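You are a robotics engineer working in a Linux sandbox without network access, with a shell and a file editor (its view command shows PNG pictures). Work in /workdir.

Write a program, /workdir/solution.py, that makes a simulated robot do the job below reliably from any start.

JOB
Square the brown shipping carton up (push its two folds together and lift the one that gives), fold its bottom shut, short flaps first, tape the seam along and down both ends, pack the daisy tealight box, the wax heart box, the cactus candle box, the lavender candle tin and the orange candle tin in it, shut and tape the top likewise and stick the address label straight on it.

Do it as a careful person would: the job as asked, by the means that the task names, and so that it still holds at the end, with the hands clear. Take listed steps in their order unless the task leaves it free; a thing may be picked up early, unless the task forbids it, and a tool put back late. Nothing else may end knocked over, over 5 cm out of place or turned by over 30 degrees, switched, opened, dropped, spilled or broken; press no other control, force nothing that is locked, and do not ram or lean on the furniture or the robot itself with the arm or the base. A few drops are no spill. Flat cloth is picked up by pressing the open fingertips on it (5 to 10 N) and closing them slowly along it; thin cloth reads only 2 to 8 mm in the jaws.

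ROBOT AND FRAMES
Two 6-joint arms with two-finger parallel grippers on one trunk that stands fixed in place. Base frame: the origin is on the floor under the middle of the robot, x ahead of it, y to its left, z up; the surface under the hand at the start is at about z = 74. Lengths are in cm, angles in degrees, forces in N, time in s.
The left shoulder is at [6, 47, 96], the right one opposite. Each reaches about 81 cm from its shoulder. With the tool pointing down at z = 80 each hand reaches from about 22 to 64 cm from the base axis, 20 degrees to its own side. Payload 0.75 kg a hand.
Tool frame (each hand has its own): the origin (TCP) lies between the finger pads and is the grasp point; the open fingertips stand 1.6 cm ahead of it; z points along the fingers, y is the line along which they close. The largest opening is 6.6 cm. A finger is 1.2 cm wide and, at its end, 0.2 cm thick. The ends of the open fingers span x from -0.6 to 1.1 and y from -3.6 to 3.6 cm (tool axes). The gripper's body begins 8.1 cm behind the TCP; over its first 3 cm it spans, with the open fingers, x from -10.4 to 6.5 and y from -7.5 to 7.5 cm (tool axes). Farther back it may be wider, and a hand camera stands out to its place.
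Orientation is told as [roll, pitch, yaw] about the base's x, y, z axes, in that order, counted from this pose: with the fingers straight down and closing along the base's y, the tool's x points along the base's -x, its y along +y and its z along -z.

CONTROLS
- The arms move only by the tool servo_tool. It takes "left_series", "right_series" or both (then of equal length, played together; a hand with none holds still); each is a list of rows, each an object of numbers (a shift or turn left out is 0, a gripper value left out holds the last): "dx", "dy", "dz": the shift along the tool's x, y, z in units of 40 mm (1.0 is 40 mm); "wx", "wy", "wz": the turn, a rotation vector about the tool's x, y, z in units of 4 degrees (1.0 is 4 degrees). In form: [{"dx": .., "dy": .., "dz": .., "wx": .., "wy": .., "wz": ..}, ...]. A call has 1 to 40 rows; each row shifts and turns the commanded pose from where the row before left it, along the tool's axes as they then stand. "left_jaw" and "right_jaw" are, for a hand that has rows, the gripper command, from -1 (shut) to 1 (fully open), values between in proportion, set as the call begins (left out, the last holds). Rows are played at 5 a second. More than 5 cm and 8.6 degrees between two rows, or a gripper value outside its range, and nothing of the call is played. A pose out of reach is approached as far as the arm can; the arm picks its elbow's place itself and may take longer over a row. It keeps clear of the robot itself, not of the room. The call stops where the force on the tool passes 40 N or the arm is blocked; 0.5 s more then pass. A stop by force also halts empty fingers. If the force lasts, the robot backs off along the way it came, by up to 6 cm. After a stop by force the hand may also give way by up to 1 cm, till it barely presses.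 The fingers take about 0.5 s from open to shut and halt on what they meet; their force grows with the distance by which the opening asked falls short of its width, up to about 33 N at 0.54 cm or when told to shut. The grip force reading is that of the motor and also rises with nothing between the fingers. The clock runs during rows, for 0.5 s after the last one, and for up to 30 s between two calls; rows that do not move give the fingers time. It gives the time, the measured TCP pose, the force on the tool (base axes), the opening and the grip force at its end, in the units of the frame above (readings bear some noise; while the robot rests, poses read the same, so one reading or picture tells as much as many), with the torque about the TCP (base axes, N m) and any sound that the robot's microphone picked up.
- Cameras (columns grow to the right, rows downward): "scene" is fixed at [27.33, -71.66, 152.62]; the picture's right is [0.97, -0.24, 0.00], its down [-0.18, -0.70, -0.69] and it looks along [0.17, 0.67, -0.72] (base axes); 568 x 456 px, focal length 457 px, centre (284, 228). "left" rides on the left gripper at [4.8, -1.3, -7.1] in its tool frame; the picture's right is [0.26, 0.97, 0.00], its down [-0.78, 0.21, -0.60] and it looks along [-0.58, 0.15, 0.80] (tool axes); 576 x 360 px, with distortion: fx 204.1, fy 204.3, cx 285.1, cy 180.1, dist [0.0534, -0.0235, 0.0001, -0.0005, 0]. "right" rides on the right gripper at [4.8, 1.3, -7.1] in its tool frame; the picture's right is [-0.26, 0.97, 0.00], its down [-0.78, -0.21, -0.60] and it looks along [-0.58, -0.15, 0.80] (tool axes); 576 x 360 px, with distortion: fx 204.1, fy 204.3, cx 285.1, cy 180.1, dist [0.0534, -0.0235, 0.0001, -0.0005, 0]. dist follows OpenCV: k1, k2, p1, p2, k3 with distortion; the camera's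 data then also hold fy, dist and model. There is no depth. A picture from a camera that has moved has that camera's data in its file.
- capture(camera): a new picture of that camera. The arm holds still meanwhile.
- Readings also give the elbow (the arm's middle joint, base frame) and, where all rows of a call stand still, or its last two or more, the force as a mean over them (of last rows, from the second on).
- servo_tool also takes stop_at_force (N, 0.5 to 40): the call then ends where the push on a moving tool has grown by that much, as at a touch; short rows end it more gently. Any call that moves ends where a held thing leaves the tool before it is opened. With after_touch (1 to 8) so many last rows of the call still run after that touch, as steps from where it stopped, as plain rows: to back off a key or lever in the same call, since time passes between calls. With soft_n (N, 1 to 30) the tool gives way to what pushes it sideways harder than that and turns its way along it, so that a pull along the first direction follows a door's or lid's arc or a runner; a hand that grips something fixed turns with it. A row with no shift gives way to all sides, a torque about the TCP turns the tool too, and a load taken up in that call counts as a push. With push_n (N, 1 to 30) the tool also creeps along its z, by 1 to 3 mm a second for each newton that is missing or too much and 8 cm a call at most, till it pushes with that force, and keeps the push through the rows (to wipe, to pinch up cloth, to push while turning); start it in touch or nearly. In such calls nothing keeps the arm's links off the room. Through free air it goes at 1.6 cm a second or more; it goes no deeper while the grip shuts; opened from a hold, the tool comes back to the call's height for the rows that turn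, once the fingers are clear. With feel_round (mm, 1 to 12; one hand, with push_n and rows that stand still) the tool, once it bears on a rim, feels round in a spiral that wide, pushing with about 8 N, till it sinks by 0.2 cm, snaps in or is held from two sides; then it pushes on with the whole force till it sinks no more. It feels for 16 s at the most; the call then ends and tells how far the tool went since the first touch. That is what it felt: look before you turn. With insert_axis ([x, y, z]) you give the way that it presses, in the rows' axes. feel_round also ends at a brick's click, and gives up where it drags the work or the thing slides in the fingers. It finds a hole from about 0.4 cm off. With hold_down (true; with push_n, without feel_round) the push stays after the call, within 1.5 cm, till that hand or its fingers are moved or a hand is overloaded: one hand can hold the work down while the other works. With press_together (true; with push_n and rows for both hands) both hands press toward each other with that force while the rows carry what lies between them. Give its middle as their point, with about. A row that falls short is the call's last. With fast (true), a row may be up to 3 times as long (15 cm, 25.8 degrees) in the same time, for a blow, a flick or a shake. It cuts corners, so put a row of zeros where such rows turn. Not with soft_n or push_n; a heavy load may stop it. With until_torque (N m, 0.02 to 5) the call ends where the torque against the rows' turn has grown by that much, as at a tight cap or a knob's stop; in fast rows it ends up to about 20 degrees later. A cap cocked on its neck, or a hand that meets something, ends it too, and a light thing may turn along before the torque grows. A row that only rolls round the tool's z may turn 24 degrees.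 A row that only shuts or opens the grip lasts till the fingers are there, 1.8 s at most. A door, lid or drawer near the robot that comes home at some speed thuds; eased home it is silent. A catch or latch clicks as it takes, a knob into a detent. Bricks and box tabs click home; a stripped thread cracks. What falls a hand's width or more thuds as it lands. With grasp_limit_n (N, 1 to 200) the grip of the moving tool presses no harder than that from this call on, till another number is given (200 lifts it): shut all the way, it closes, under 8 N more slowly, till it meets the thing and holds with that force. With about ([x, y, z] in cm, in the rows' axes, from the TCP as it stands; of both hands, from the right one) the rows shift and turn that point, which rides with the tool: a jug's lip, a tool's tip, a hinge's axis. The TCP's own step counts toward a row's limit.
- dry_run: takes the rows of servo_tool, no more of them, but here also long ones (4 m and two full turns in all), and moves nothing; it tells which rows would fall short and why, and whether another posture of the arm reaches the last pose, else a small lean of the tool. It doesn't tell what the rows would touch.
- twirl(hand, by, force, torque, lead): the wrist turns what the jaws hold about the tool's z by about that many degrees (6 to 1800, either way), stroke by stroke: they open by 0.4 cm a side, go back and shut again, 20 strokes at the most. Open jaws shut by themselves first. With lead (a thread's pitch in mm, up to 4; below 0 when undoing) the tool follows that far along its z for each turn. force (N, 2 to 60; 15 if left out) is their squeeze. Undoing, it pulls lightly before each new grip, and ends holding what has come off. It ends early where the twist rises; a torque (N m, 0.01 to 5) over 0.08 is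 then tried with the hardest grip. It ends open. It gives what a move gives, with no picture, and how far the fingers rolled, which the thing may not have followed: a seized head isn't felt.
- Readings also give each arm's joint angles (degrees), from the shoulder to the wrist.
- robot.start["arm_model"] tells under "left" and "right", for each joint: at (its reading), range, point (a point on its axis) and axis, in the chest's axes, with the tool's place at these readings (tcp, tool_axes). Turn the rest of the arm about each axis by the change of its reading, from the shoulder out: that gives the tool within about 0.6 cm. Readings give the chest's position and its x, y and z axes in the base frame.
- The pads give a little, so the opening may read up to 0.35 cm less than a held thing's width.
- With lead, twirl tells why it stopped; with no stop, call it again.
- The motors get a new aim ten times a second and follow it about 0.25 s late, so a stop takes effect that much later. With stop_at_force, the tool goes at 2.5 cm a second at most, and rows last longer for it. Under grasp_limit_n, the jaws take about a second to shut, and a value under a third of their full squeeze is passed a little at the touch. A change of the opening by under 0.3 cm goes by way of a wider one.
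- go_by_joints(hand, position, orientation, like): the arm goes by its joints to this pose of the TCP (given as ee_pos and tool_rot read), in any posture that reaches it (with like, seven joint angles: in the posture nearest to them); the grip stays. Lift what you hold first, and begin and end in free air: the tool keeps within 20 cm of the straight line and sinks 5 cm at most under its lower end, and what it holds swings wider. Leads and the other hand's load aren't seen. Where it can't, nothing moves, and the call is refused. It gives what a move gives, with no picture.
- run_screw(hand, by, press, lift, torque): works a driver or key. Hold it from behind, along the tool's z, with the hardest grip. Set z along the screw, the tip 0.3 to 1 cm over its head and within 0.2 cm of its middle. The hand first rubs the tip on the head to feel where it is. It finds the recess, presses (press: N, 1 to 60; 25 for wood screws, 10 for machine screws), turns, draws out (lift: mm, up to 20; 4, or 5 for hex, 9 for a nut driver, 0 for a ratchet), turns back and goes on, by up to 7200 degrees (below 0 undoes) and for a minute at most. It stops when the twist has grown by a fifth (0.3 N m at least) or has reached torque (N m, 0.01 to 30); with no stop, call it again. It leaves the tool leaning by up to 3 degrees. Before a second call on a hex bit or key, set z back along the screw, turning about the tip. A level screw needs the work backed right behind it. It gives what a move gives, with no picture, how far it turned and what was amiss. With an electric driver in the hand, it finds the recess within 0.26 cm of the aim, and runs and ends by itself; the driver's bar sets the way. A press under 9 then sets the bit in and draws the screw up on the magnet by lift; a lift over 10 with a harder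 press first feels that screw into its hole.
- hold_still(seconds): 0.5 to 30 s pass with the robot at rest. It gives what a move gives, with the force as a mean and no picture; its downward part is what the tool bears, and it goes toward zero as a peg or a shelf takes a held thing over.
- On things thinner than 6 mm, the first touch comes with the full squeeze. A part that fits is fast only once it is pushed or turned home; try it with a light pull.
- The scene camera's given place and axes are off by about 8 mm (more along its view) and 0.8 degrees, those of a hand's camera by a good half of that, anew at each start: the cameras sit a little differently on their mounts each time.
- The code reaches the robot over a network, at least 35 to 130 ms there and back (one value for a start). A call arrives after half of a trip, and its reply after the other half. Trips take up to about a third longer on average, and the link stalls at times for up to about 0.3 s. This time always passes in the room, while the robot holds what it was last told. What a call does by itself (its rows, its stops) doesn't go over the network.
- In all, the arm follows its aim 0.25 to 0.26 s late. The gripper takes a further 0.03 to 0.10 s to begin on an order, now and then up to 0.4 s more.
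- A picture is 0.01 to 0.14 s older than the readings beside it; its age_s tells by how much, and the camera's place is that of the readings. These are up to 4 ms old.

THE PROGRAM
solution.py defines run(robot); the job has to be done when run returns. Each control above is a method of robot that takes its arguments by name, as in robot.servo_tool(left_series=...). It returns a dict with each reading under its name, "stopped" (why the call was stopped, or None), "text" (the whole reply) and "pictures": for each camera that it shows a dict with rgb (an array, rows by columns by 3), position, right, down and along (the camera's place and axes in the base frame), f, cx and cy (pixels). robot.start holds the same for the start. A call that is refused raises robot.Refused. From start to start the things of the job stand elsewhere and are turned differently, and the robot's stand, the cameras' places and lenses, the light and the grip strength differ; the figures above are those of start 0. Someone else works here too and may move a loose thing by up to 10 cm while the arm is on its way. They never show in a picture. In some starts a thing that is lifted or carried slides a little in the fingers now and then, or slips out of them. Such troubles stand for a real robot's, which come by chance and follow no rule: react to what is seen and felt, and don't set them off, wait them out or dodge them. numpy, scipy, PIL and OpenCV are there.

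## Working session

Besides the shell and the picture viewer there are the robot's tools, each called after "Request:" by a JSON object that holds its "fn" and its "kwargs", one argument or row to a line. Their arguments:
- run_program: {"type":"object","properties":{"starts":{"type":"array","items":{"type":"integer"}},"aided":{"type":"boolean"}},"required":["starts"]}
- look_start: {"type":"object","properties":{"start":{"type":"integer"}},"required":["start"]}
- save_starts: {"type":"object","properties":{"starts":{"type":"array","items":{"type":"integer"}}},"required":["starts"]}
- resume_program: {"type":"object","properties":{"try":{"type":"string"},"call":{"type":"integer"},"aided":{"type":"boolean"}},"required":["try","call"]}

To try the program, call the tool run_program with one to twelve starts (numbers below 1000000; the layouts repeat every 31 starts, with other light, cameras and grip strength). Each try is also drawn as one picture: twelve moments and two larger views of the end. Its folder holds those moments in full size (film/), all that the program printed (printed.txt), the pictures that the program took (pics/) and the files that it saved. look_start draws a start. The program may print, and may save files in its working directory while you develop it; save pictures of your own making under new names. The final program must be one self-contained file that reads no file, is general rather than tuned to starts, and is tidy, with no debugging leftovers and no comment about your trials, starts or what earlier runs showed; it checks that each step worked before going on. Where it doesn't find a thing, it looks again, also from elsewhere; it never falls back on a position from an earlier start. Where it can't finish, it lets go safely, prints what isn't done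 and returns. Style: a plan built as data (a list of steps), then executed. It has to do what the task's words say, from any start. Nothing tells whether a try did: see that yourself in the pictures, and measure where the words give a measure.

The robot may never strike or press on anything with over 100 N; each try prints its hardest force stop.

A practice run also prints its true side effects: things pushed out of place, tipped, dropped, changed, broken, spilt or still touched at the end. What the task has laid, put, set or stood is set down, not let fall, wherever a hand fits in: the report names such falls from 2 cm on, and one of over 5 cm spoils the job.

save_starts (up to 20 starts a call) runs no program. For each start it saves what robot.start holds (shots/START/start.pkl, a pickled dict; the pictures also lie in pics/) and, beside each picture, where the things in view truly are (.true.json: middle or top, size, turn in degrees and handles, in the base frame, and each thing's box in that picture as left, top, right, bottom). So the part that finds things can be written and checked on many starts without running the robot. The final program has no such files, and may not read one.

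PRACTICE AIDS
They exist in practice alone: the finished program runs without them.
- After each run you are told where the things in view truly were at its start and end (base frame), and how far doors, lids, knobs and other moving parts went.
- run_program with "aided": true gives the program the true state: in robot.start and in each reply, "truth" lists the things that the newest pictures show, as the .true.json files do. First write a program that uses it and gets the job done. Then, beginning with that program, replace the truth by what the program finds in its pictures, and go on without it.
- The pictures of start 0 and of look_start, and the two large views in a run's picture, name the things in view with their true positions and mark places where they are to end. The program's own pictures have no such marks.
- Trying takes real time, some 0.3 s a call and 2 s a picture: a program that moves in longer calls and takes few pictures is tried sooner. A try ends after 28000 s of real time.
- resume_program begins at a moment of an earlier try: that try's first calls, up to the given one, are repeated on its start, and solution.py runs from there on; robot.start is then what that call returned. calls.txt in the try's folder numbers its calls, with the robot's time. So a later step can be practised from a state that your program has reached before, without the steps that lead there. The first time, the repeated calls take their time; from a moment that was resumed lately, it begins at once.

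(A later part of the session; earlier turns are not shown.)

```bash
cd /workdir && cat src/c_motion.py src/d_things.py
```

```text
# ---------------------------------------------------------------------------------------------------------------------
# Moving
# ---------------------------------------------------------------------------------------------------------------------

ROWS_PER_SECOND, ROWS_PER_CALL = 5, 40
AMPLE = 1.5  # a gap beyond which more room is of no further use
TIGHT = -0.5  # the least gap that will do, since the balls that cover a hand stand out beyond it
ATTITUDES = np.array([turn(Z, heading) @ turn(Y, lean) @ turn(Z, roll - heading) @ POINTING_DOWN
                      for lean in range(0, 91, 6)
                      for heading in np.linspace(0, 360, max(1, int(40 * sin(lean))), endpoint=False)
                      for roll in range(0, 360, 15)])


@dataclass
class Press:
    """A waypoint at which the tool is to exert a force and a moment."""
    pose: Pose
    force: np.ndarray = field(default_factory=lambda: np.zeros(3))
    moment: np.ndarray = field(default_factory=lambda: np.zeros(3))


def gap_to(obstacles, centres, radii):
    """The least gap, as far as it matters, between balls and obstacles, for each set of centres."""
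    gap = np.full(centres.shape[:-1], 12.0)
    low, high = centres.reshape(-1, 3).min(0), centres.reshape(-1, 3).max(0)
    for block in obstacles:
        extent = np.abs(block.pose.R) @ block.half + 9
        if (block.pose.p + extent > low).all() and (block.pose.p - extent < high).all():
            gap = np.minimum(gap, block.distance(centres))
    return (gap - radii).min(-1)


def touching(point, normal, axes, opening=0.0):
    """The tool's place, or a stack of places, at which the foremost corner of its fingertips meets a surface."""
    proud = 0.6 * np.abs(axes[..., 0] @ normal) + (opening / 2 + 0.2) * np.abs(axes[..., 1] @ normal)
    return point + proud[..., None] * normal - axes @ vec(0.25, 0, FINGERTIP)


def touch(point, normal, axes, force=0.0):
    """The waypoint at which the fingertips push square on a surface."""
    return Press(Pose(touching(point, normal, axes), axes), -force * normal)


def astride(line, normal, leans=range(-75, 76, 5)):
    """The attitudes that put both fingertips on a line in a surface."""
    return np.array([turn(line, lean) @ axes_along(-normal, side * line) for side in SIDES for lean in leans])


@dataclass
class Stage:
    """A moment of a stroke: the tool poses that would serve, what is in the way, and a cost for each pose."""
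    places: np.ndarray
    attitudes: np.ndarray
    obstacles: list
    cost: np.ndarray = 0.0


def choose_attitudes(arm, stages, opening):
    """One attitude for each stage, with room for the hand, easy postures and little turning; and the least ease."""
    balls = arm.hand_balls(opening)
    balls[:, 3] -= np.clip(1.5 + 0.2 * balls[:, 2], 0, 2) + (balls[:, 2] > 0)
    trail = []
    for stage in stages:
        q, stretch = arm.solve(stage.places, stage.attitudes)
        ease = np.minimum(arm.comfort(q, stretch), AMPLE)
        near = np.flatnonzero(ease > ease.max() - 3)
        q, cost = q[near], np.broadcast_to(stage.cost, len(ease))[near]
        ease = np.minimum(ease[near], gap_to(stage.obstacles, *arm.hull(q, balls)))
        cost = cost + (AMPLE - ease) * (1 + AMPLE - ease) + np.abs(q[:, [3, 5]]).sum(1) / 2000
        kept = np.flatnonzero(cost < cost.min() + 6)
        kept = kept[np.argsort(cost[kept])[:1200]]
        q, ease, cost, attitudes, before = q[kept], ease[kept], cost[kept], stage.attitudes[near[kept]], None
        if trail:
            last_q, _, last_cost, last_attitudes, _ = trail[-1]
            total = (last_cost + 5 * cdist(attitudes.reshape(-1, 9), last_attitudes.reshape(-1, 9), "sqeuclidean")
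                     + np.maximum(cdist(q, last_q, "chebyshev") - 50, 0) / 4)
            before, cost = total.argmin(1), cost + total.min(1)
        trail.append((q, ease, cost, attitudes, before))
    index, chosen, least = np.argmin(trail[-1][2]), [], AMPLE
    for _, ease, _, attitudes, before in reversed(trail):
        chosen.insert(0, attitudes[index])
        least = min(least, ease[index])
        index = None if before is None else before[index]
    return chosen, least


def attitude_at(value, keys, attitudes):
    """The attitude at a value between rising keys."""
    mark = np.interp(value, keys, np.arange(len(keys)))
    return Pose(R=attitudes[int(mark)]).toward(Pose(R=attitudes[int(np.ceil(mark))]), mark % 1).R


class Body:
    """Both arms and the link to the robot."""

    def __init__(self, robot):
        self.robot = robot
        self.reading = robot.start
        self.heard = ""
        self.left, self.right = self.arms = Arm("left"), Arm("right")
        for arm in self.arms:
            arm.q = self.joints(arm)
            droop = arm.q[[1, 2, 4]].sum() - 180
            arm.command = Pose(arm.pose_at(arm.q - droop * vec(0, 0.78, 0.22, 0, 0, 0)).p, POINTING_DOWN)

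    def other(self, arm):
        return self.left if arm is self.right else self.right

    def joints(self, arm):
        return np.delete(self.reading[f"{arm.name}_joint angles"], 2) + arm.zero_error

    def tool(self, arm):
        """Where the tool truly is."""
        return arm.pose_at(self.joints(arm))

    def width(self, arm):
        return self.reading[f"{arm.name}_grip_width"]

    def play(self, tracks, jaws=None, **options):
        """Send each arm along its track, a list of (joint angles, give) with one entry a row."""
        commands = {}
        for arm, track in tracks.items():
            commands[arm] = [arm.command]
            for q, give in track:
                arm.rubbing = np.clip(arm.rubbing + (q - arm.q) / 0.25, -1, 1)
                arm.q, arm.give = q, give
                commands[arm].append(arm.command_for(q + give))
            arm.command = commands[arm][-1]
        steps = {arm: [a.inverse() @ b for a, b in zip(poses, poses[1:])] for arm, poses in commands.items()}
        rows = {arm: [] for arm in tracks}
        for together in zip(*steps.values()):
            parts = 1 + int(max(max(np.linalg.norm(s.p) / 4.9, angle_between(s.R, np.eye(3)) / 8.4) for s in together))
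            for arm, step in zip(steps, together):
                poses = [Pose().toward(step, part / parts) for part in range(parts + 1)]
                for a, b in zip(poses, poses[1:]):
                    row = np.r_[a.local(b.p), to_rotvec(a.R.T @ b.R)] / 4
                    rows[arm].append(dict(zip(("dx", "dy", "dz", "wx", "wy", "wz"), row.tolist())))
        for arm, opening in (jaws or {}).items():
            arm.opening = opening
            options[f"{arm.name}_jaw"] = float(np.clip(2 * opening / WIDE - 1, -1, 1))
        self.heard = ""
        for begin in range(0, max(map(len, rows.values())), ROWS_PER_CALL):
            series = {f"{arm.name}_series": row[begin:begin + ROWS_PER_CALL] for arm, row in rows.items()}
            self.reading = self.robot.servo_tool(**series, **options)
            text = self.reading["text"]
            self.heard += " ".join(line for line in text.split("\n") if line.startswith("heard"))
            if self.reading["stopped"] or "out of reach" in text:
                missed = max(np.linalg.norm(self.lag(arm)) for arm in tracks)
                for arm in tracks:
                    arm.q, arm.give = self.joints(arm), np.zeros(6)
                    arm.rubbing = np.divide(*arm.softness(arm.q)) * bool(self.reading["stopped"])
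                    arm.command = arm.command_for(arm.q)
                if self.reading["stopped"] or missed > 1.5:
                    raise Trouble(f"a move ended early: {self.reading['stopped'] or 'out of reach'}")
                return

    def anchor(self, arm, drift=0.3):
        """Take the arm, which must hang free, to be meant where it is.

        Of the way by which it has missed its aim, a share is put down to drift of the command, the rest to friction.
        """
        q = self.joints(arm)
        arm.rubbing = np.clip(arm.rubbing + (1 - drift) * (arm.q + arm.give - q) / arm.softness(q)[1], -1.4, 1.4)
        arm.q, arm.give = q, np.zeros(6)
        arm.command = arm.command_for(q)

    def stroke(self, paths, speed=5.0, turn_rate=30.0, dwell=0.0, **options):
        """Move tools in step along straight lines through waypoints, each a Pose or a Press, and dwell at the last."""
        tracks = {arm: [(arm.q, arm.give)] for arm in paths}
        for waypoints in zip(*paths.values()):
            goals = [goal if isinstance(goal, Press) else Press(goal) for goal in waypoints]
            starts = [arm.pose_at(tracks[arm][-1][0]) for arm in paths]
            seconds = max(max(np.linalg.norm(goal.pose.p - start.p) / speed,
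                              angle_between(goal.pose.R, start.R) / turn_rate) for goal, start in zip(goals, starts))
            ends = [arm.give_for(arm.joints_for(goal.pose, tracks[arm][-1][0]), goal.force, goal.moment)
                    for arm, goal in zip(paths, goals)]
            seconds = max(seconds, *(np.abs(end - tracks[arm][-1][1]).max() / 3 for arm, end in zip(paths, ends)))
            shares = np.linspace(0, 1, 2 + int(seconds * ROWS_PER_SECOND))[1:]
            for arm, start, goal, end in zip(paths, starts, goals, ends):
                give = tracks[arm][-1][1]
                for share in shares:
                    q = arm.joints_for(start.toward(goal.pose, share), tracks[arm][-1][0])
                    tracks[arm].append((q, give + share * (end - give)))
        rest = round(dwell * ROWS_PER_SECOND)
        self.play({arm: track[1:] + track[-1:] * rest for arm, track in tracks.items()}, **options)

    def move(self, arm, *waypoints, **options):
        self.stroke({arm: waypoints}, **options)

    def together(self, *moments, **options):
        """Move both tools through moments, each a waypoint for either arm."""
        self.stroke({arm: [moment[arm] for moment in moments] for arm in self.arms}, **options)

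    def settle(self, arm, pose, tolerance=0.2, **options):
        """Move to a pose in free air, and make up for what the soft joints leave over."""
        for _ in range(3):
            self.move(arm, pose, **options)
            self.anchor(arm, 0.8)
            if np.linalg.norm(arm.pose.p - pose.p) < tolerance:
                break

    def lag(self, arm):
        """How far the tool is from where it is meant to be."""
        return self.tool(arm).p - arm.pose.p

    def wait(self, seconds):
        self.reading = self.robot.hold_still(seconds=seconds)

    def set_jaws(self, arm, opening, seconds=0.4, **options):
        self.play({arm: [(arm.q, arm.give)] * round(seconds * ROWS_PER_SECOND)}, {arm: opening}, **options)

    def clearance(self, arm, q, obstacles, opening):
        """The least gap around the arm and its load, the other arm included, for a stack of joint angles."""
        other = self.other(arm)
        return gap_to([*obstacles, other.obstacle(other.q, other.opening)],
                      *arm.hull(q, np.r_[arm.hand_balls(opening), arm.load]))

    def ease(self, arm, places, attitudes, obstacles, opening):
        """For a stack of tool poses, the lesser of comfort and clearance, and the joint angles."""
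        q, stretch = arm.solve(places, attitudes)
        ease = arm.comfort(q, stretch)
        usable = ease > TIGHT
        if usable.any():
            ease[usable] = np.minimum(ease[usable], self.clearance(arm, q[usable], obstacles, opening))
        return ease, q

    def route(self, arm, goal, obstacles, opening, room=2.5):
        """Joint angles to pass on the way to goal, found by jiggling two via points until the way is clear."""
        def leeway(q):
            off_axis = UPPER_ARM * sin(q[:, 1] + ELBOW_KINK) + FOREARM * sin(q[:, 1] + q[:, 2])
            return np.minimum(self.clearance(arm, q, obstacles, opening), off_axis - 7)  # the waist locks under the wrist

        def judge(vias):
            nodes = np.array([arm.q, *vias, goal])
            marks = np.r_[0, np.cumsum(np.linalg.norm(np.diff(nodes, axis=0) * weights, axis=1))]
            along = np.linspace(0, marks[-1], int(marks[-1] / 2) + 3)
            q = np.array([np.interp(along, marks, joint) for joint in nodes.T]).T
            needed = np.minimum(room, np.minimum(at_start + 0.15 * along, at_goal + 0.15 * along[::-1]) - 0.1)
            lack = np.maximum(needed - leeway(q), 0)
            return marks[-1] + 40 * lack.max() + 3 * lack.sum(), (lack - 0.6 * np.maximum(needed, 0.8)).max(), lack.max()

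        weights, chance = vec(1, 1, 0.8, 0.35, 0.35, 0.25), np.random.default_rng(0)
        at_start, at_goal = leeway(np.array([arm.q, goal]))
        straight = np.array([arm.q + (goal - arm.q) * share for share in (0.25, 0.75)])
        for raised in (0, 15, 30, 45):
            best = straight - raised * vec(0, 1, 0.3, 0, 0, 0)
            verdict = judge(best)
            for attempt in range(400):
                if verdict[2] == 0 and (attempt == 0 or attempt > 100):
                    break
                jiggle = chance.normal(size=(chance.choice([1, 2]), 6)) * chance.choice([2, 5, 12]) / weights ** 0.7
                vias = np.clip(best + jiggle * (chance.random((2, 1)) < 0.75),
                               (-60, -45, 38, -160, 12, -165), (100, 66, 165, 160, 110, 165))
                if (rival := judge(vias)) < verdict:
                    best, verdict = vias, rival
            if verdict[1] <= 0:
                return [*best, goal]
        raise Trouble(f"no clear way for the {arm.name} arm")

    def travel(self, arm, goal, obstacles, opening=None, speed=18.0):
        """Go through free air to a pose or to joint angles."""
        goal = arm.joints_for(goal) if isinstance(goal, Pose) else goal
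        nodes = [arm.q, *self.route(arm, goal, obstacles, arm.opening if opening is None else opening)]
        fine = np.concatenate([np.linspace(a, b, 30) for a, b in zip(nodes, nodes[1:])])
        _, wrist, tool = arm.links(fine)
        seconds = np.max([np.linalg.norm(np.diff(wrist + HAND * tool[..., 2], axis=0), axis=1) / speed,
                          angle_between(tool[1:], tool[:-1]) / 38, np.abs(np.diff(fine, axis=0)).max(1) / 60], 0)
        rows = np.r_[0, np.cumsum(seconds)] * ROWS_PER_SECOND
        pace = np.r_[0.35, 0.7, np.ones(int(rows[-1])), 0.75, 0.5, 0.3, 0.15]
        times = np.cumsum(pace) / pace.sum() * rows[-1]
        track = np.array([np.interp(times, rows, joint) for joint in fine.T]).T
        self.play({arm: [(q, np.zeros(6)) for q in track]}, None if opening is None else {arm: opening})
        self.anchor(arm, 0.2)


# ---------------------------------------------------------------------------------------------------------------------
# The things of the job
# ---------------------------------------------------------------------------------------------------------------------

CARD, FLAP = 0.35, 8.5
HALF_LENGTH, HALF_WIDTH = 12.0, 8.5  # inside the carton
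SHORT_HINGE, LONG_HINGE = 4.7, 5.05  # half the heights of the walls
END, TOP = HALF_LENGTH + CARD, LONG_HINGE + CARD / 2
FLOOR = 0.65  # the height of the carton's floor above the table
STRAIGHT, CLOSED = (0, 0, 0, 0), (90, 90, 90, 90)
SET = 0.6  # creases spring back to this share of the farthest that they have been bent
TABLE_TOP = Block(Pose((0, 0, TABLE - 50)), (200, 200, 50))
PLATFORM = Block(Pose((0, 0, 70)), (20, 70, 13.3))


@dataclass(frozen=True)
class Tint:
    """A colour: its hues, and the saturations at which it begins, is full and ends.

    Like all paints, it gives for each pixel of a view how much of that pixel it covers.
    """
    hues: tuple
    faintest: float
    full: float
    deepest: float = 1.1

    def __call__(self, view):
        fits = (((view.hue - self.hues[0]) % 360 < self.hues[1] - self.hues[0])
                & (view.saturation < self.deepest) & (view.value > 0.2))
        return fits * np.clip((view.saturation - self.faintest) / (self.full - self.faintest), 0, 1)


@dataclass(frozen=True)
class Filled:
    """A paint together with the print and labels that it surrounds."""
    paint: object

    def __call__(self, view):
        share = np.float32(self.paint(view))
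        patches = np.uint8(cv2.GaussianBlur(share, (0, 0), 0.8) > 0.55)
        groups = cv2.connectedComponents(cv2.dilate(patches, np.ones((9, 9))))[1][patches > 0]
        pixels = np.int32(np.argwhere(patches)[:, ::-1])
        for group in np.flatnonzero(np.bincount(groups) > 20):
            cv2.fillConvexPoly(share, cv2.convexHull(pixels[groups == group]), 1)
        return share


def slate(view):
    return view.bluish * np.clip((0.7 - view.value) / 0.3, 0, 1) * (view.saturation < 0.3)


def paper(view):
    share = np.clip((view.value - 0.45) / 0.4, 0, 1) * np.clip((0.3 - view.saturation) / 0.2, 0, 1)
    return cv2.morphologyEx(share, cv2.MORPH_CLOSE, np.ones((5, 5)))


def orange(view):
    """Deeper than the card's brown and, in shade, redder than card and tape; or paled by glare close to that."""
    deep = np.float32(Tint((15, 38), 0.47, 0.55)(view) * ((view.value > 0.9) | (view.hue < 20.5 + 10 * view.value)))
    glare = (view.value > 0.85) & (cv2.dilate(deep, np.ones((25, 25))) > 0.9)
    return np.maximum(deep, glare * Tint((15, 30.5), 0.1, 0.2)(view))


CARD_BROWN = Tint((28.5, 42), 0.12, 0.31, 0.58)
GUN_RED = Tint((-14, 14), 0.19, 0.5)


def cuboid(length, width, height, middle=(0, 0, 0)):
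    return [Block(Pose(middle), (length / 2, width / 2, height / 2))]


def drum(radius, height, middle=(0, 0, 0)):
    half = (radius * cos(7), radius * sin(15), height / 2)
    return [Block(level(*middle, yaw), half) for yaw in range(0, 180, 30)]


@dataclass(eq=False)
class Thing:
    """A rigid thing: its painted parts and its bulk in its own frame, the yaws it may have, and where it is."""
    name: str
    parts: list
    bulk: list
    height: float
    yaws: range
    pose: Pose = None

    def blocks(self):
        return placed(self.bulk, self.pose) if self.pose else []


def box(name, size, paint):
    yaws = range(0, 90 if size[0] == size[1] else 180, 15)
    return Thing(name, [(cuboid(*size), Filled(paint))], cuboid(*size), size[2] / 2, yaws)


def tin(name, paint):
    parts = [(drum(2.5, 3.8), Filled(paint)), (drum(2.45, 0.1, (0, 0, 1.85)), Filled(paint))]
    return Thing(name, parts, drum(2.7, 3.8), 1.9, range(1))


def goods():
    return [box("daisy tealight box", (9, 4.6, 2.4), Tint((43, 66), 0.12, 0.33)),
            box("wax heart box", (7.5, 5, 2.6), Tint((-48, -14), 0.08, 0.22)),
            box("cactus candle box", (5.2, 5.2, 4), Tint((95, 150), 0.09, 0.26)),
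            tin("lavender candle tin", Tint((248, 290), 0.1, 0.27)),
            tin("orange candle tin", orange)]


def tape_gun():
    """Lying, with x along the handle toward the head and the origin in the middle of the handle."""
    parts = [(cuboid(12.5, 1.8, 3.1, (0.6, 0, 0.2)), GUN_RED), (drum(3.55, 0.2, (13.05, 2.7, 2.75)), GUN_RED)]
    bulk = cuboid(14, 2.2, 4, (1, 0, 0)) + cuboid(11, 11, 5.8, (13.2, 2.55, 0)) + cuboid(8, 5, 5.8, (21, -2.2, 0))
    return Thing("tape gun", parts, bulk, 2.9, range(0, 360, 6))


def address_label():
    return Thing("address label", [(cuboid(11.4, 7.6, 0.02), paper)], cuboid(11.4, 7.6, 0.1), 0, range(0, 180, 6))


def label_feeder():
    """With the origin in the middle of the label, whose end at -x stands free."""
    body, under_label = cuboid(10.7, 11.8, 7.4, (3, 0, -3.8)), cuboid(11.4, 7.6, 7.6, (0, 0, -3.75))
    return Thing("label feeder", [(body, Filled(slate)), *address_label().parts], body + under_label, 7.5,
                 range(-60, 61, 10))


@dataclass(eq=False)
class Carton:
    """The carton. Its x runs along the long walls, and its z along the tube toward the end that is being worked on.

    Flaps are listed in the order of their walls: +x, -x, +y, -y. Their angles count inward from straight.
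    """
    pose: Pose
    skew: float = 0.0
    upper: tuple = STRAIGHT
    lower: tuple = STRAIGHT
    taped: bool = False

    @property
    def standing(self):
        return self.pose.R[2, 2] > 0.5

    @property
    def flat(self):
        return self.skew > 80

    def wall(self, index):
        """The frame of a wall, with x outward and z along the tube."""
        side = SIDES[index % 2]
        if index < 2:
            inner = level(side * HALF_LENGTH, 0, 0, 90 - 90 * side - self.skew)
        else:
            inner = level(side * HALF_WIDTH * sin(self.skew), side * HALF_WIDTH * cos(self.skew), 0, 90 * side)
        return self.pose @ Pose(inner(CARD / 2, 0, 0), inner.R)

    def flap(self, index, end=1):
        """The frame of a flap, at the middle of its crease, with x outward and z toward its free edge."""
        hinge = Pose((0, 0, end * (SHORT_HINGE if index < 2 else LONG_HINGE)), turn(X, 90 - 90 * end))
        return self.wall(index) @ hinge @ Pose(R=turn(Y, -(self.upper if end > 0 else self.lower)[index]))

    def blocks(self):
        widths, heights = (8.5, 8.5, 12, 12), (SHORT_HINGE, SHORT_HINGE, LONG_HINGE, LONG_HINGE)
        walls = [Block(self.wall(i), (CARD / 2, widths[i], heights[i])) for i in range(4)]
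        return walls + [Block(self.flap(i, end) @ Pose((0, 0, FLAP / 2)), (CARD / 2, widths[i] - CARD, FLAP / 2))
                        for end in SIDES for i in range(4)]

    def surrounds(self, points):
        return self.standing & (np.abs(self.pose.local(points))[..., :2] < (HALF_LENGTH, HALF_WIDTH)).all(-1)

    def at(self, pose, **changes):
        return replace(self, pose=pose, **changes)

    def rolled(self, angle):
        """The carton, with only its upper end shut, lying in the same place on another side."""
        middle = Pose((0, 0, -FLAP / 2))
        return self.at(self.pose @ middle @ Pose(R=turn(X, angle)) @ middle.inverse()).resting()

    def released(self):
        """The same carton once no hand holds its long flaps down."""
        return self if self.taped else replace(self, upper=(*self.upper[:2], *np.minimum(self.upper[2:], SET * 90)))

    def bottom(self):
        return min(panel.pose.p[2] - np.abs(panel.pose.R[2]) @ panel.half for panel in self.blocks())

    def resting(self, gap=0.0):
        """The same carton raised or lowered so that it is a gap above the table."""
        return self.at(self.pose.shifted((TABLE + gap - self.bottom()) * Z))
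```

```bash
cd /workdir && cat src/e_vision.py src/f_job.py
```

```text
# ---------------------------------------------------------------------------------------------------------------------
# Seeing
# ---------------------------------------------------------------------------------------------------------------------

class Eye:
    """A camera, with what has been learned about how it sits on its mount and about its colour cast."""

    def __init__(self, name, arm=None):
        self.name, self.arm = name, arm
        self.mount_error = Pose()
        self.casts = []


class View:
    """One picture, white-balanced on its brightest parts."""

    def __init__(self, eye, picture, reading):
        self.eye = eye
        self.focal = vec(picture["f"], picture.get("fy", picture["f"]))
        self.centre = vec(picture["cx"], picture["cy"]) - 0.5
        self.distortion = picture.get("dist", (0, 0))[:2]
        self.mount = Pose(picture["position"], axes_along(vec(*picture["along"]), vec(*picture["down"])))
        if eye.arm:
            self.joints = np.delete(reading[f"{eye.name}_joint angles"], 2)
            self.mount = Arm(eye.name).pose_at(self.joints).inverse() @ self.mount
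        rgb = cv2.GaussianBlur(np.float32(picture["rgb"]), (0, 0), 0.7)
        some = rgb[::4, ::4].reshape(-1, 3)
        ranked = some[np.argsort(some.min(1))]
        white = np.median(ranked[int(0.86 * len(some)):int(0.96 * len(some))], 0) + 1
        eye.casts.append(white / white.mean())
        rgb /= np.median(eye.casts, 0) * max(white.mean(), 150)
        self.hue, self.saturation, self.value = cv2.split(cv2.cvtColor(rgb, cv2.COLOR_RGB2HSV))
        dark = np.float32(self.value < 0.48)
        blueness = cv2.blur((rgb[..., 2] - rgb[..., 0]) * dark, (7, 7)) / (cv2.blur(self.value * dark, (7, 7)) + 0.02)
        self.bluish = cv2.dilate(np.uint8(blueness > 0.06), np.ones((5, 5)))
        dull = np.uint8(dark * (cv2.blur(self.saturation * self.value, (3, 3)) < 0.04) * (1 - self.bluish))
        self.hidden = cv2.dilate(cv2.morphologyEx(dull, cv2.MORPH_OPEN, np.ones((4, 4))), np.ones((5, 5)))
        self.painted, self.screens = {}, []

    def past(self, screens):
        """The same view, taking what lies behind some blocks as hidden."""
        view = copy.copy(self)
        view.screens = screens
        return view

    def in_sight(self, points):
        eye = self.pose.p
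        return ~np.any([block.pierced(eye, points, 0.98) for block in self.screens], 0)

    @property
    def pose(self):
        arm = self.eye.arm
        carrier = arm.pose_at(self.joints + arm.zero_error) if arm else Pose()
        return carrier @ self.mount @ self.eye.mount_error

    def project(self, points):
        seen = self.pose.local(points)
        flat = seen[..., :2] / np.maximum(seen[..., 2:], 0.01)
        squared = np.minimum((flat ** 2).sum(-1, keepdims=True), 3.2)
        return self.centre + self.focal * flat * (1 + self.distortion[0] * squared + self.distortion[1] * squared ** 2)

    def share_of(self, paint):
        if paint not in self.painted:
            self.painted[paint] = cv2.GaussianBlur(np.float32(paint(self)), (0, 0), 0.8)
        return self.painted[paint]

    def votes(self, paint, points):
        """1 where points show in a colour, -1 where they do not, 0 where they are hidden or out of the picture."""
        share = self.share_of(paint)
        ballot = np.where(self.hidden & (share < 0.5), 0, 2 * share - 1)
        return sample(ballot, self.project(points), order=0) * self.in_sight(points)


def sample(image, pixels, order=1, outside=0):
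    return map_coordinates(image, [pixels[..., 1], pixels[..., 0]], order=order, cval=outside)


def core_of(blocks):
    """A few points spread through the inside of blocks."""
    return np.concatenate([block.pose(lattice(*((-0.8, 0, 0.8) if half > 1.7 else (0,) for half in block.half))
                                      * block.half) for block in blocks])


def search(views, parts, spots, yaws):
    """The pose, out of all spots and yaws, at which the parts of a thing show best in their colours."""
    promise = sum(view.votes(parts[0][1], spots) for view in views)
    spots = spots[(promise > 0) | (np.arange(len(spots)) == promise.argmax())]
    scores = np.zeros((len(yaws), len(spots)))
    for blocks, paint in parts:
        points = core_of(blocks)
        for view in views:
            for score, yaw in zip(scores, yaws):
                score += view.votes(paint, spots[:, None] + points @ turn(Z, yaw).T).mean(1)
    yaw, spot = np.unravel_index(scores.argmax(), scores.shape)
    return level(*spots[spot], yaws[yaw])


@functools.lru_cache(maxsize=None)
def edge_marks(half):
    """Points along the edges of a block, and the directions of these edges."""
    points, directions = [], []
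    for axis in np.flatnonzero(np.array(half) > 0.5):
        count = int(np.clip(3 * half[axis], 2, 14))
        ticks = [np.linspace(-1, 1, 2 * count + 1)[1::2] if other == axis else SIDES for other in range(3)]
        points.append(lattice(*ticks) * half)
        directions.append(np.tile(np.eye(3)[axis], (4 * count, 1)))
    return np.concatenate(points), np.concatenate(directions)


def marks_on(blocks):
    return np.concatenate([block.pose(edge_marks(block.half)[0]) for block in blocks])


class Outline:
    """The marks on the outline of some blocks in a view, each matched with the nearby edge of their colour."""

    def __init__(self, view, blocks, paint, reach):
        self.view, camera = view, view.pose
        points = marks_on(blocks)
        directions = np.concatenate([edge_marks(block.half)[1] @ block.pose.R.T for block in blocks])
        across = unit(np.cross(directions, points - camera.p))
        probes = points + vec(-0.6, -0.03, 0.03, 0.6)[:, None, None] * across
        covered = np.any([block.pierced(camera.p, probes) for block in blocks], 0)
        outward = 1.0 * (covered[1] & ~covered[2:].any(0)) - (covered[2] & ~covered[:2].any(0))
        pixels = view.project(points)
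        index = np.flatnonzero((outward != 0) & (sample(view.hidden, pixels, 0, 1) == 0) & view.in_sight(points))
        points, pixels = points[index], pixels[index]
        normals = unit((view.project(points + 0.01 * directions[index]) - pixels)[:, ::-1] * (1, -1))
        scales = ((view.project(points + 0.01 * (outward[:, None] * across)[index]) - pixels) * normals).sum(1) * 100
        normals, scales = normals * np.sign(scales)[:, None], np.abs(scales)
        steps = np.linspace(-1, 1, 41) * np.maximum(reach * scales, 3)[:, None]
        line = pixels[:, None] + steps[..., None] * normals[:, None]
        blur = (np.maximum(steps[:, -1] / 12, 1.8)[:, None] * normals)[:, None]
        drop = sample(view.share_of(paint), line - blur) - sample(view.share_of(paint), line + blur)
        drop *= sample(view.hidden, line + blur, 0, 1) == 0
        best = (drop * (1 - 0.4 * np.abs(np.linspace(-1, 1, 41)))).argmax(1)
        peak = np.maximum(drop - 0.3, 0) * (np.abs(steps - steps[np.arange(len(best)), best, None])
                                            <= np.maximum(steps[:, -1:] / 8, 3))
        found = peak.max(1, initial=0) > 0.1
        edges = (line * peak[..., None]).sum(1)[found] / peak.sum(1)[found, None]
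        self.expected = len(index)
        self.index, self.edges, self.gauge = index[found], edges, (normals / scales[:, None])[found]

    def misfit(self, marks):
        return ((self.view.project(marks[self.index]) - self.edges) * self.gauge).sum(1)


def refine(views, model, spread, reaches=(2, 1.2, 0.7, 0.5)):
    """Fit outlines to the pictures. model(x) gives painted parts; x is thought to lie within about spread of zero.

    Returns x, its remaining uncertainty, and the share of the visible outline that was found where it should be.
    """
    x, spread = np.zeros(len(spread)), vec(*spread)
    for reach in reaches:
        outlines = [[Outline(view, blocks, paint, reach) for view in views] for blocks, paint in model(x * spread)]

        def misfit(guess):
            marks = [marks_on(blocks) for blocks, _ in model(guess * spread)]
            return np.concatenate([outline.misfit(points) for part, points in zip(outlines, marks) for outline in part])

        errors = misfit(x)
        slopes = np.array([(misfit(x + 0.01 * nudge) - errors) * 100 for nudge in np.eye(len(x))]).T
        step = np.zeros(len(x))
        for tolerance in reach * vec(1, 0.6, 0.4, 0.3, 0.3):
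            weighted = slopes.T / (1 + ((errors + slopes @ step) / tolerance) ** 2) ** 2 / 0.3 ** 2
            certainty = weighted @ slopes + np.eye(len(x))
            step = -np.linalg.solve(certainty, weighted @ errors + x)
        x = x + step
    matched = (np.abs(misfit(x)) < 0.35).sum() / max(sum(outline.expected for part in outlines for outline in part), 12)
    return x * spread, np.sqrt(np.diag(np.linalg.inv(certainty))) * spread, matched


def nudged(pose, x):
    """A pose shifted on the table by x[0] and x[1] and turned by x[2]."""
    return Pose(pose.p + (x[0], x[1], 0), turn(Z, x[2]) @ pose.R)


def around(point, span, step=1.2):
    ticks = np.arange(-span, span + 0.01, step)
    return point + lattice(ticks, ticks, (0,))


def fit_thing(views, thing, rough):
    """The exact pose of a thing, if it stands near a rough one, or else None."""
    def model(x):
        return [(placed(blocks, nudged(rough, x)), paint) for blocks, paint in thing.parts]

    x, doubt, matched = refine(views, model, (2, 2, 15 * (len(thing.yaws) > 1)))
    pose = nudged(rough, x)
    votes = [np.array([view.votes(paint, pose(core_of(blocks))) for view in views]) for blocks, paint in thing.parts]
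    shown = np.mean([(part > 0).any(0).sum() / max(part.any(0).sum(), 0.6 * part.shape[1]) for part in votes])
    log('   find', thing.name[:6], pose.p[:2].round(1), round(pose.yaw), doubt, round(matched, 2), round(shown, 2))
    return pose if matched > 0.45 and doubt[:2].max() < 0.35 and shown > 0.7 else None


def find_thing(views, thing, spots):
    """The pose of a thing that stands near one of the spots, or None."""
    return fit_thing(views, thing, search(views, thing.parts, spots, thing.yaws))


def fit_carton(views, carton, span):
    """How well a carton shows within a span of where it is expected, and its place, skew and flaps there."""
    pose = carton.pose
    if span:
        parts = [(carton.at(Pose(R=pose.R)).blocks(), CARD_BROWN)]
        pose = search(views, parts, around(pose.p, span, 1.5), range(-30, 31, 6)) @ Pose(R=pose.R)
    loose = max(carton.upper + carton.lower) < 60

    def shaped(x):
        return carton.at(nudged(pose, x), skew=carton.skew + x[3], upper=tuple(carton.upper + x[4:])).resting()

    flaps = [carton.standing * (2 if angle > 85 else 5) for angle in carton.upper]
    x, doubt, matched = refine(views, lambda x: [(shaped(x).blocks(), CARD_BROWN)],
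                               (2, 2, 6, 10 * (loose and carton.skew < 85), *flaps), (3, 2, 1.2, 0.7, 0.5))
    log('   carton', span, shaped(x).pose.p[:2].round(1), round(shaped(x).pose.yaw), round(shaped(x).skew), np.round(shaped(x).upper), doubt[:2].max().round(2), round(matched, 2))
    return matched * (doubt[:2].max() < 0.3 and doubt[2] < 1.5), shaped(x)


def other_shapes(carton):
    """How else the empty carton may have come to lie or stand."""
    if max(carton.upper + carton.lower) > 20:
        return [carton.rolled(90)] if carton.taped and carton.lower == STRAIGHT else []
    heading = level(*carton.pose.p, carton.pose.yaw)
    return [Carton(heading @ Pose(R=turn(X, roll)), skew).resting()
            for roll, skews in ((-90, (88, 72, 50, 25, 0)), (0, (22, 0))) for skew in skews]


def find_carton(views, carton):
    """The carton as the views show it, or None. If it is not as expected, other places and shapes are tried."""
    fits = [fit_carton(views, carton, 0)]
    if fits[0][0] < 0.7:
        fits += [fit_carton(views, shape, 15) for shape in (carton, *other_shapes(carton))]
    matched, found = max(fits, key=lambda fit: fit[0])
    return found if matched > 0.55 else None


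def find_table_edge(views, axis, inward, along):
    """Of the ticks that run inward on an axis, the one at which the bright table top begins, all along the edge."""
    points = inward[:, None, None] * axis + along[:, None] * (X + Y - axis) + TABLE * Z
    rise = np.diff([sample(view.share_of(paper), view.project(points), outside=np.nan) for view in views], axis=1)
    return inward[np.convolve(np.nansum(np.maximum(rise, 0), (0, 2)), np.ones(3), "same").argmax()]


def find_front_edge(view):
    return find_table_edge([view], X, np.arange(12, 42, 0.25), np.arange(-45, 20, 1.5))


def calibrate(eyes, views, carton):
    """Fit the errors of cameras and arms so that all views agree on the carton; returns it and the share matched."""
    panels = carton.at(Pose(R=carton.pose.R)).blocks()
    spread = [3, 3, 5]
    for eye in eyes:
        spread += [0.45] * 3 + [0.4] * 3 + [0.8, 0.5, 0.5, 3, 3, 3, 0.8, 0.8, 0.3] if eye.arm else [0.8, 0.8, 1.2] + [0.8] * 3

    def model(x):
        rest = x[3:]
        for eye in eyes:
            eye.mount_error, rest = Pose(rest[:3], from_rotvec(rest[3:6])), rest[6:]
            if eye.arm:
                eye.arm.zero_error, eye.arm.base_error, rest = rest[:6], rest[6:9], rest[9:]
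        return [(placed(panels, nudged(Pose(carton.pose.p), x)), CARD_BROWN)]

    x, _, matched = refine(views, model, spread, (4, 3, 2, 1.2, 0.7, 0.5))
    return carton.at(nudged(carton.pose, x)), matched


# ---------------------------------------------------------------------------------------------------------------------
# What the robot knows of the job, and how it keeps that up to date
# ---------------------------------------------------------------------------------------------------------------------

FREE_DEPTH = 39.0  # of the table, in front of the leaflet and the supplies
REST_POSTURES = lattice(range(0, 81, 10), (-28,), (112,), (0,), (70,), (0,))


class Job:
    def __init__(self, robot):
        self.body = Body(robot)
        self.left, self.right = self.body.arms
        self.scene = Eye("scene")
        self.eyes = {arm: Eye(arm.name, arm) for arm in self.body.arms}
        self.lookout = vec(*robot.start["pictures"]["scene"]["position"])
        self.edge = find_front_edge(View(self.scene, robot.start["pictures"]["scene"], robot.start))
        self.left_edge = 50.0
        self.carton = None
        self.gun, self.feeder, self.label, self.goods = tape_gun(), label_feeder(), address_label(), goods()
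        self.wanted = [self.feeder, *self.goods]  # the things that are still to be fetched
        self.held = {}   # for each hand, the thing that it holds
        self.homes = {}  # for each thing that has been picked up, the tool's way down to where it was
        self.unexplored = []  # where the things that have not been found yet may stand
        self.calibrated = False

    def obstacles(self, *without):
        leaflet = Pose((self.edge + FREE_DEPTH, -17, TABLE), turn(Y, 30)) @ Pose((10, 0, 20))
        fixtures = [TABLE_TOP, PLATFORM, Block(leaflet, (10, 28, 22)),
                    Block(Pose((self.edge + FREE_DEPTH + 14, -85, TABLE)), (15, 21, 22)),
                    Block(Pose((50, -95, TABLE)), (30, 22, 6)), *self.unexplored]
        without = (None, *without, *self.held.values())
        things = [thing for thing in (self.carton, *self.standing()) if thing not in without]
        return [block for block in fixtures if block not in without] + [b for thing in things for b in thing.blocks()]

    def table_spots(self):
        return lattice(self.edge + np.arange(1, FREE_DEPTH + 14, 1.4), np.arange(-70, self.left_edge, 1.4), (TABLE,))

    def look(self, *arms, scene=True):
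        eyes = [self.scene] * scene + [self.eyes[arm] for arm in arms]
        return [View(eye, self.body.robot.capture(camera=eye.name)["pictures"][eye.name], self.body.reading)
                for eye in eyes]

    def shadow(self, arm, q, target):
        """For a stack of joint angles, the share of a target's surroundings that the arm hides from the scene camera."""
        centres, radii = arm.hull(q, arm.hand_balls(WIDE))
        rays = unit(target + lattice(*[(-12, 0, 12)] * 2, (-4, 8)) - self.lookout)
        offsets = centres - self.lookout
        aside = (offsets ** 2).sum(-1, keepdims=True) - (offsets @ rays.T) ** 2
        return (aside < (radii[:, None] + 1) ** 2).any(1).mean(1)

    def rest(self, *arms):
        """Fold arms away, out of the scene camera's sight of the work."""
        for arm in arms:
            cost = self.shadow(arm, REST_POSTURES, vec(self.edge + 18, -12, TABLE + 4)) + REST_POSTURES[:, 0] / 1000
            if np.abs(REST_POSTURES[cost.argmin()] - arm.q).max() > 5:
                self.body.travel(arm, REST_POSTURES[cost.argmin()], self.obstacles())

    def outlooks(self, arm, target, distance):
        """Joint angles, and tool attitudes, from which the hand's camera sees a target past its fingers."""
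        attitudes = ATTITUDES[ATTITUDES[:, 2, 2] < -0.45][::3]
        q, stretch = arm.solve(target - attitudes @ vec(0.28 * (10 - distance), 0, distance), attitudes)
        kept = np.flatnonzero(arm.comfort(q, stretch) > 1)
        if len(kept):
            kept = kept[self.body.clearance(arm, q[kept], self.obstacles(), WIDE) > 4]
        return q[kept], attitudes[kept]

    def face(self, arm, target, distance=20, swerve=0, side=Z):
        """Turn a hand's camera on a target: from a side of it, and about swerve degrees off the present direction."""
        for farther in (0, 6, 14, 25):
            q, attitudes = self.outlooks(arm, target, distance + farther)
            if len(q):
                cost = (np.abs(angle_between(attitudes, arm.pose.R) - swerve) / 200 + attitudes[..., 2] @ side
                        + np.abs(q - arm.q).max(1) / 600 + self.shadow(arm, q, target))
                self.body.travel(arm, q[cost.argmin()], self.obstacles())
                if arm.opening != WIDE and not len(arm.load):
                    self.body.set_jaws(arm, WIDE)
                return

    def standing(self):
        return [thing for thing in (self.gun, self.feeder, *self.goods) if thing.pose]

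    def screened(self, views, thing):
        """The views, knowing that the other things may hide this one."""
        screens = [block for other in (self.carton, *self.standing()) if other is not thing for block in other.blocks()]
        return [view.past(screens) for view in views]

    def is_gone(self, thing, views):
        """Whether one of the views shows that a thing is not where it is thought to be."""
        blocks, paint = thing.parts[0]
        return any(view.votes(paint, thing.pose(core_of(blocks))).mean() < -0.6 for view in self.screened(views, thing))

    def confirm(self, thing, arm):
        """A last look with a hand that is about to take a thing."""
        if self.is_gone(thing, self.look(arm, scene=False)):
            raise Trouble(f"the {thing.name} has been moved")

    def find(self, thing, views):
        """Bring the pose of a thing up to date; where the views do not show it, look again from elsewhere."""
        def look_at(point):
            arm = self.left if point[1] > -5 and thing is not self.gun else self.right
            self.face(arm, point, swerve=50)
            return self.screened(self.look(arm), thing)

        spots = self.table_spots() + thing.height * Z
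        spots = spots[gap_to(self.obstacles(TABLE_TOP, thing, *self.unexplored), spots[:, None], 0) > 0.5]
        spots[self.carton.surrounds(spots)] += FLOOR * Z
        near = spots[np.linalg.norm(spots - thing.pose.p, axis=1) < 14] if thing.pose else spots
        sweep = [thing.pose.p] if thing.pose else []
        sweep += [vec(self.edge + ahead, y, TABLE) for y in ((-55, -30) if thing is self.gun else (15, -10))
                  for ahead in (12, 30)]
        for target in (None, *sweep):
            views, options = (self.screened(views, thing), near) if target is None else (look_at(target), spots)
            likeliest = search(views, thing.parts, options, thing.yaws)
            if pose := fit_thing(views, thing, likeliest) or find_thing(look_at(likeliest.p), thing, options):
                thing.pose = pose
                return
        raise Trouble(f"the {thing.name} is not to be seen")

    def survey_carton(self, swerve=0, outward=0.0):
        """Step back from the carton and measure it with all cameras: from above, or from farther out toward its ends."""
        for change in (swerve, 50, 50):
            for arm in self.body.arms:
                pose = self.carton.pose
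                self.face(arm, pose(-4 * arm.sign, 0, 0), 26, change, Z - outward * arm.sign * pose.R[:, 0])
            views = self.look(*self.body.arms)
            if carton := find_carton(views, self.carton):
                self.carton = carton
                return views
        raise Trouble("the carton is not to be seen in the shape that it should have")

    def confirm_carton(self):
        """A last look, past the hands that are about to touch it, to see that the carton is still in its place."""
        views, expected = self.look(*self.body.arms), self.carton.pose
        carton = find_carton(views, self.carton)
        if not carton:
            matched, carton = fit_carton(views, self.carton, 0)
            if matched < 0.2:
                raise Trouble("the carton is not to be seen")
        if np.linalg.norm(carton.pose.p - expected.p) > 1.2 or angle_between(carton.pose.R, expected.R) > 5:
            self.carton = carton
            raise Trouble("the carton has been moved")


def spot_flat_carton(job):
    """Find the flat carton, its bottom flaps toward the robot, with the scene camera."""
    flat = Carton(Pose(R=turn(X, -90)), skew=88)
    views = job.look()
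    spots = job.table_spots()[::2] + (flat.resting().pose.p[2] - TABLE) * Z
    rough = search(views, [(flat.blocks(), CARD_BROWN)], spots, range(48, 133, 6))
    job.carton, matched = calibrate([job.scene], views, flat.at(rough @ flat.pose))
    if matched < 0.6:
        raise Trouble("the flat carton is not to be seen")
    return views


def learn_arms(job):
    """Picture the flat carton from many sides with each hand, and learn from that where hands and cameras truly are."""
    job.rest(job.right, job.left)
    views, seen_at = spot_flat_carton(job), job.carton.pose
    job.unexplored = [Block(level(*seen_at(side * 57, 0, 0)[:2], TABLE, seen_at.yaw), (40, 60, 7.6)) for side in SIDES]
    for arm in job.body.arms:
        options = [job.outlooks(arm, seen_at(along, 0, 0), distance) for along in (-8, 8) for distance in (15, 24)]
        q, attitudes = (np.concatenate(column) for column in zip(*options))
        chosen = [np.abs(q[:, 5]).argmin()]
        while len(chosen) < 7:
            chosen.append(np.min([angle_between(attitudes, attitudes[index]) + 0.3 * np.abs(q - q[index])[:, :5].sum(1)
                                  for index in chosen], 0).argmax())
        while chosen:
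            chosen.sort(key=lambda index: np.abs(q[index] - arm.q).max())
            job.body.travel(arm, q[chosen.pop(0)], job.obstacles(), WIDE)
            views += job.look(arm, scene=False)
        job.rest(arm)
    spot_flat_carton(job)
    if np.linalg.norm(job.carton.pose(12, 0, 0) - seen_at(12, 0, 0)) > 0.6:
        raise Trouble("the carton has been moved")
    job.carton, matched = calibrate([job.scene, *job.eyes.values()], views, job.carton)
    job.edge = find_front_edge(views[0])
    for arm in job.body.arms:
        job.body.anchor(arm)
    log('   cal', round(matched, 2), job.edge, *(np.r_[a.zero_error, a.base_error].round(1) for a in job.body.arms))
    if matched < 0.75:
        raise Trouble("the pictures of the carton do not agree")
    job.calibrated = True


def survey_table(job):
    """Find the tape gun, the label feeder and the goods."""
    if job.right not in job.held:
        job.face(job.right, vec(job.edge + 20, -52, TABLE))
        job.find(job.gun, job.look(job.right))
    job.rest(job.right)
    views = job.look()
    for ahead in (14, 30) if job.wanted else ():
        job.face(job.left, vec(job.edge + ahead, 14, TABLE), 22, swerve=40)
        views += job.look(job.left, scene=False)
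    if job.unexplored:
        job.left_edge = find_table_edge(views, Y, np.arange(50, 10, -0.25), job.edge + np.arange(2, 45))
        log('   left edge', job.left_edge)
    for thing in job.wanted:
        if thing not in job.held.values():
            job.find(thing, views)
    job.unexplored = []
```

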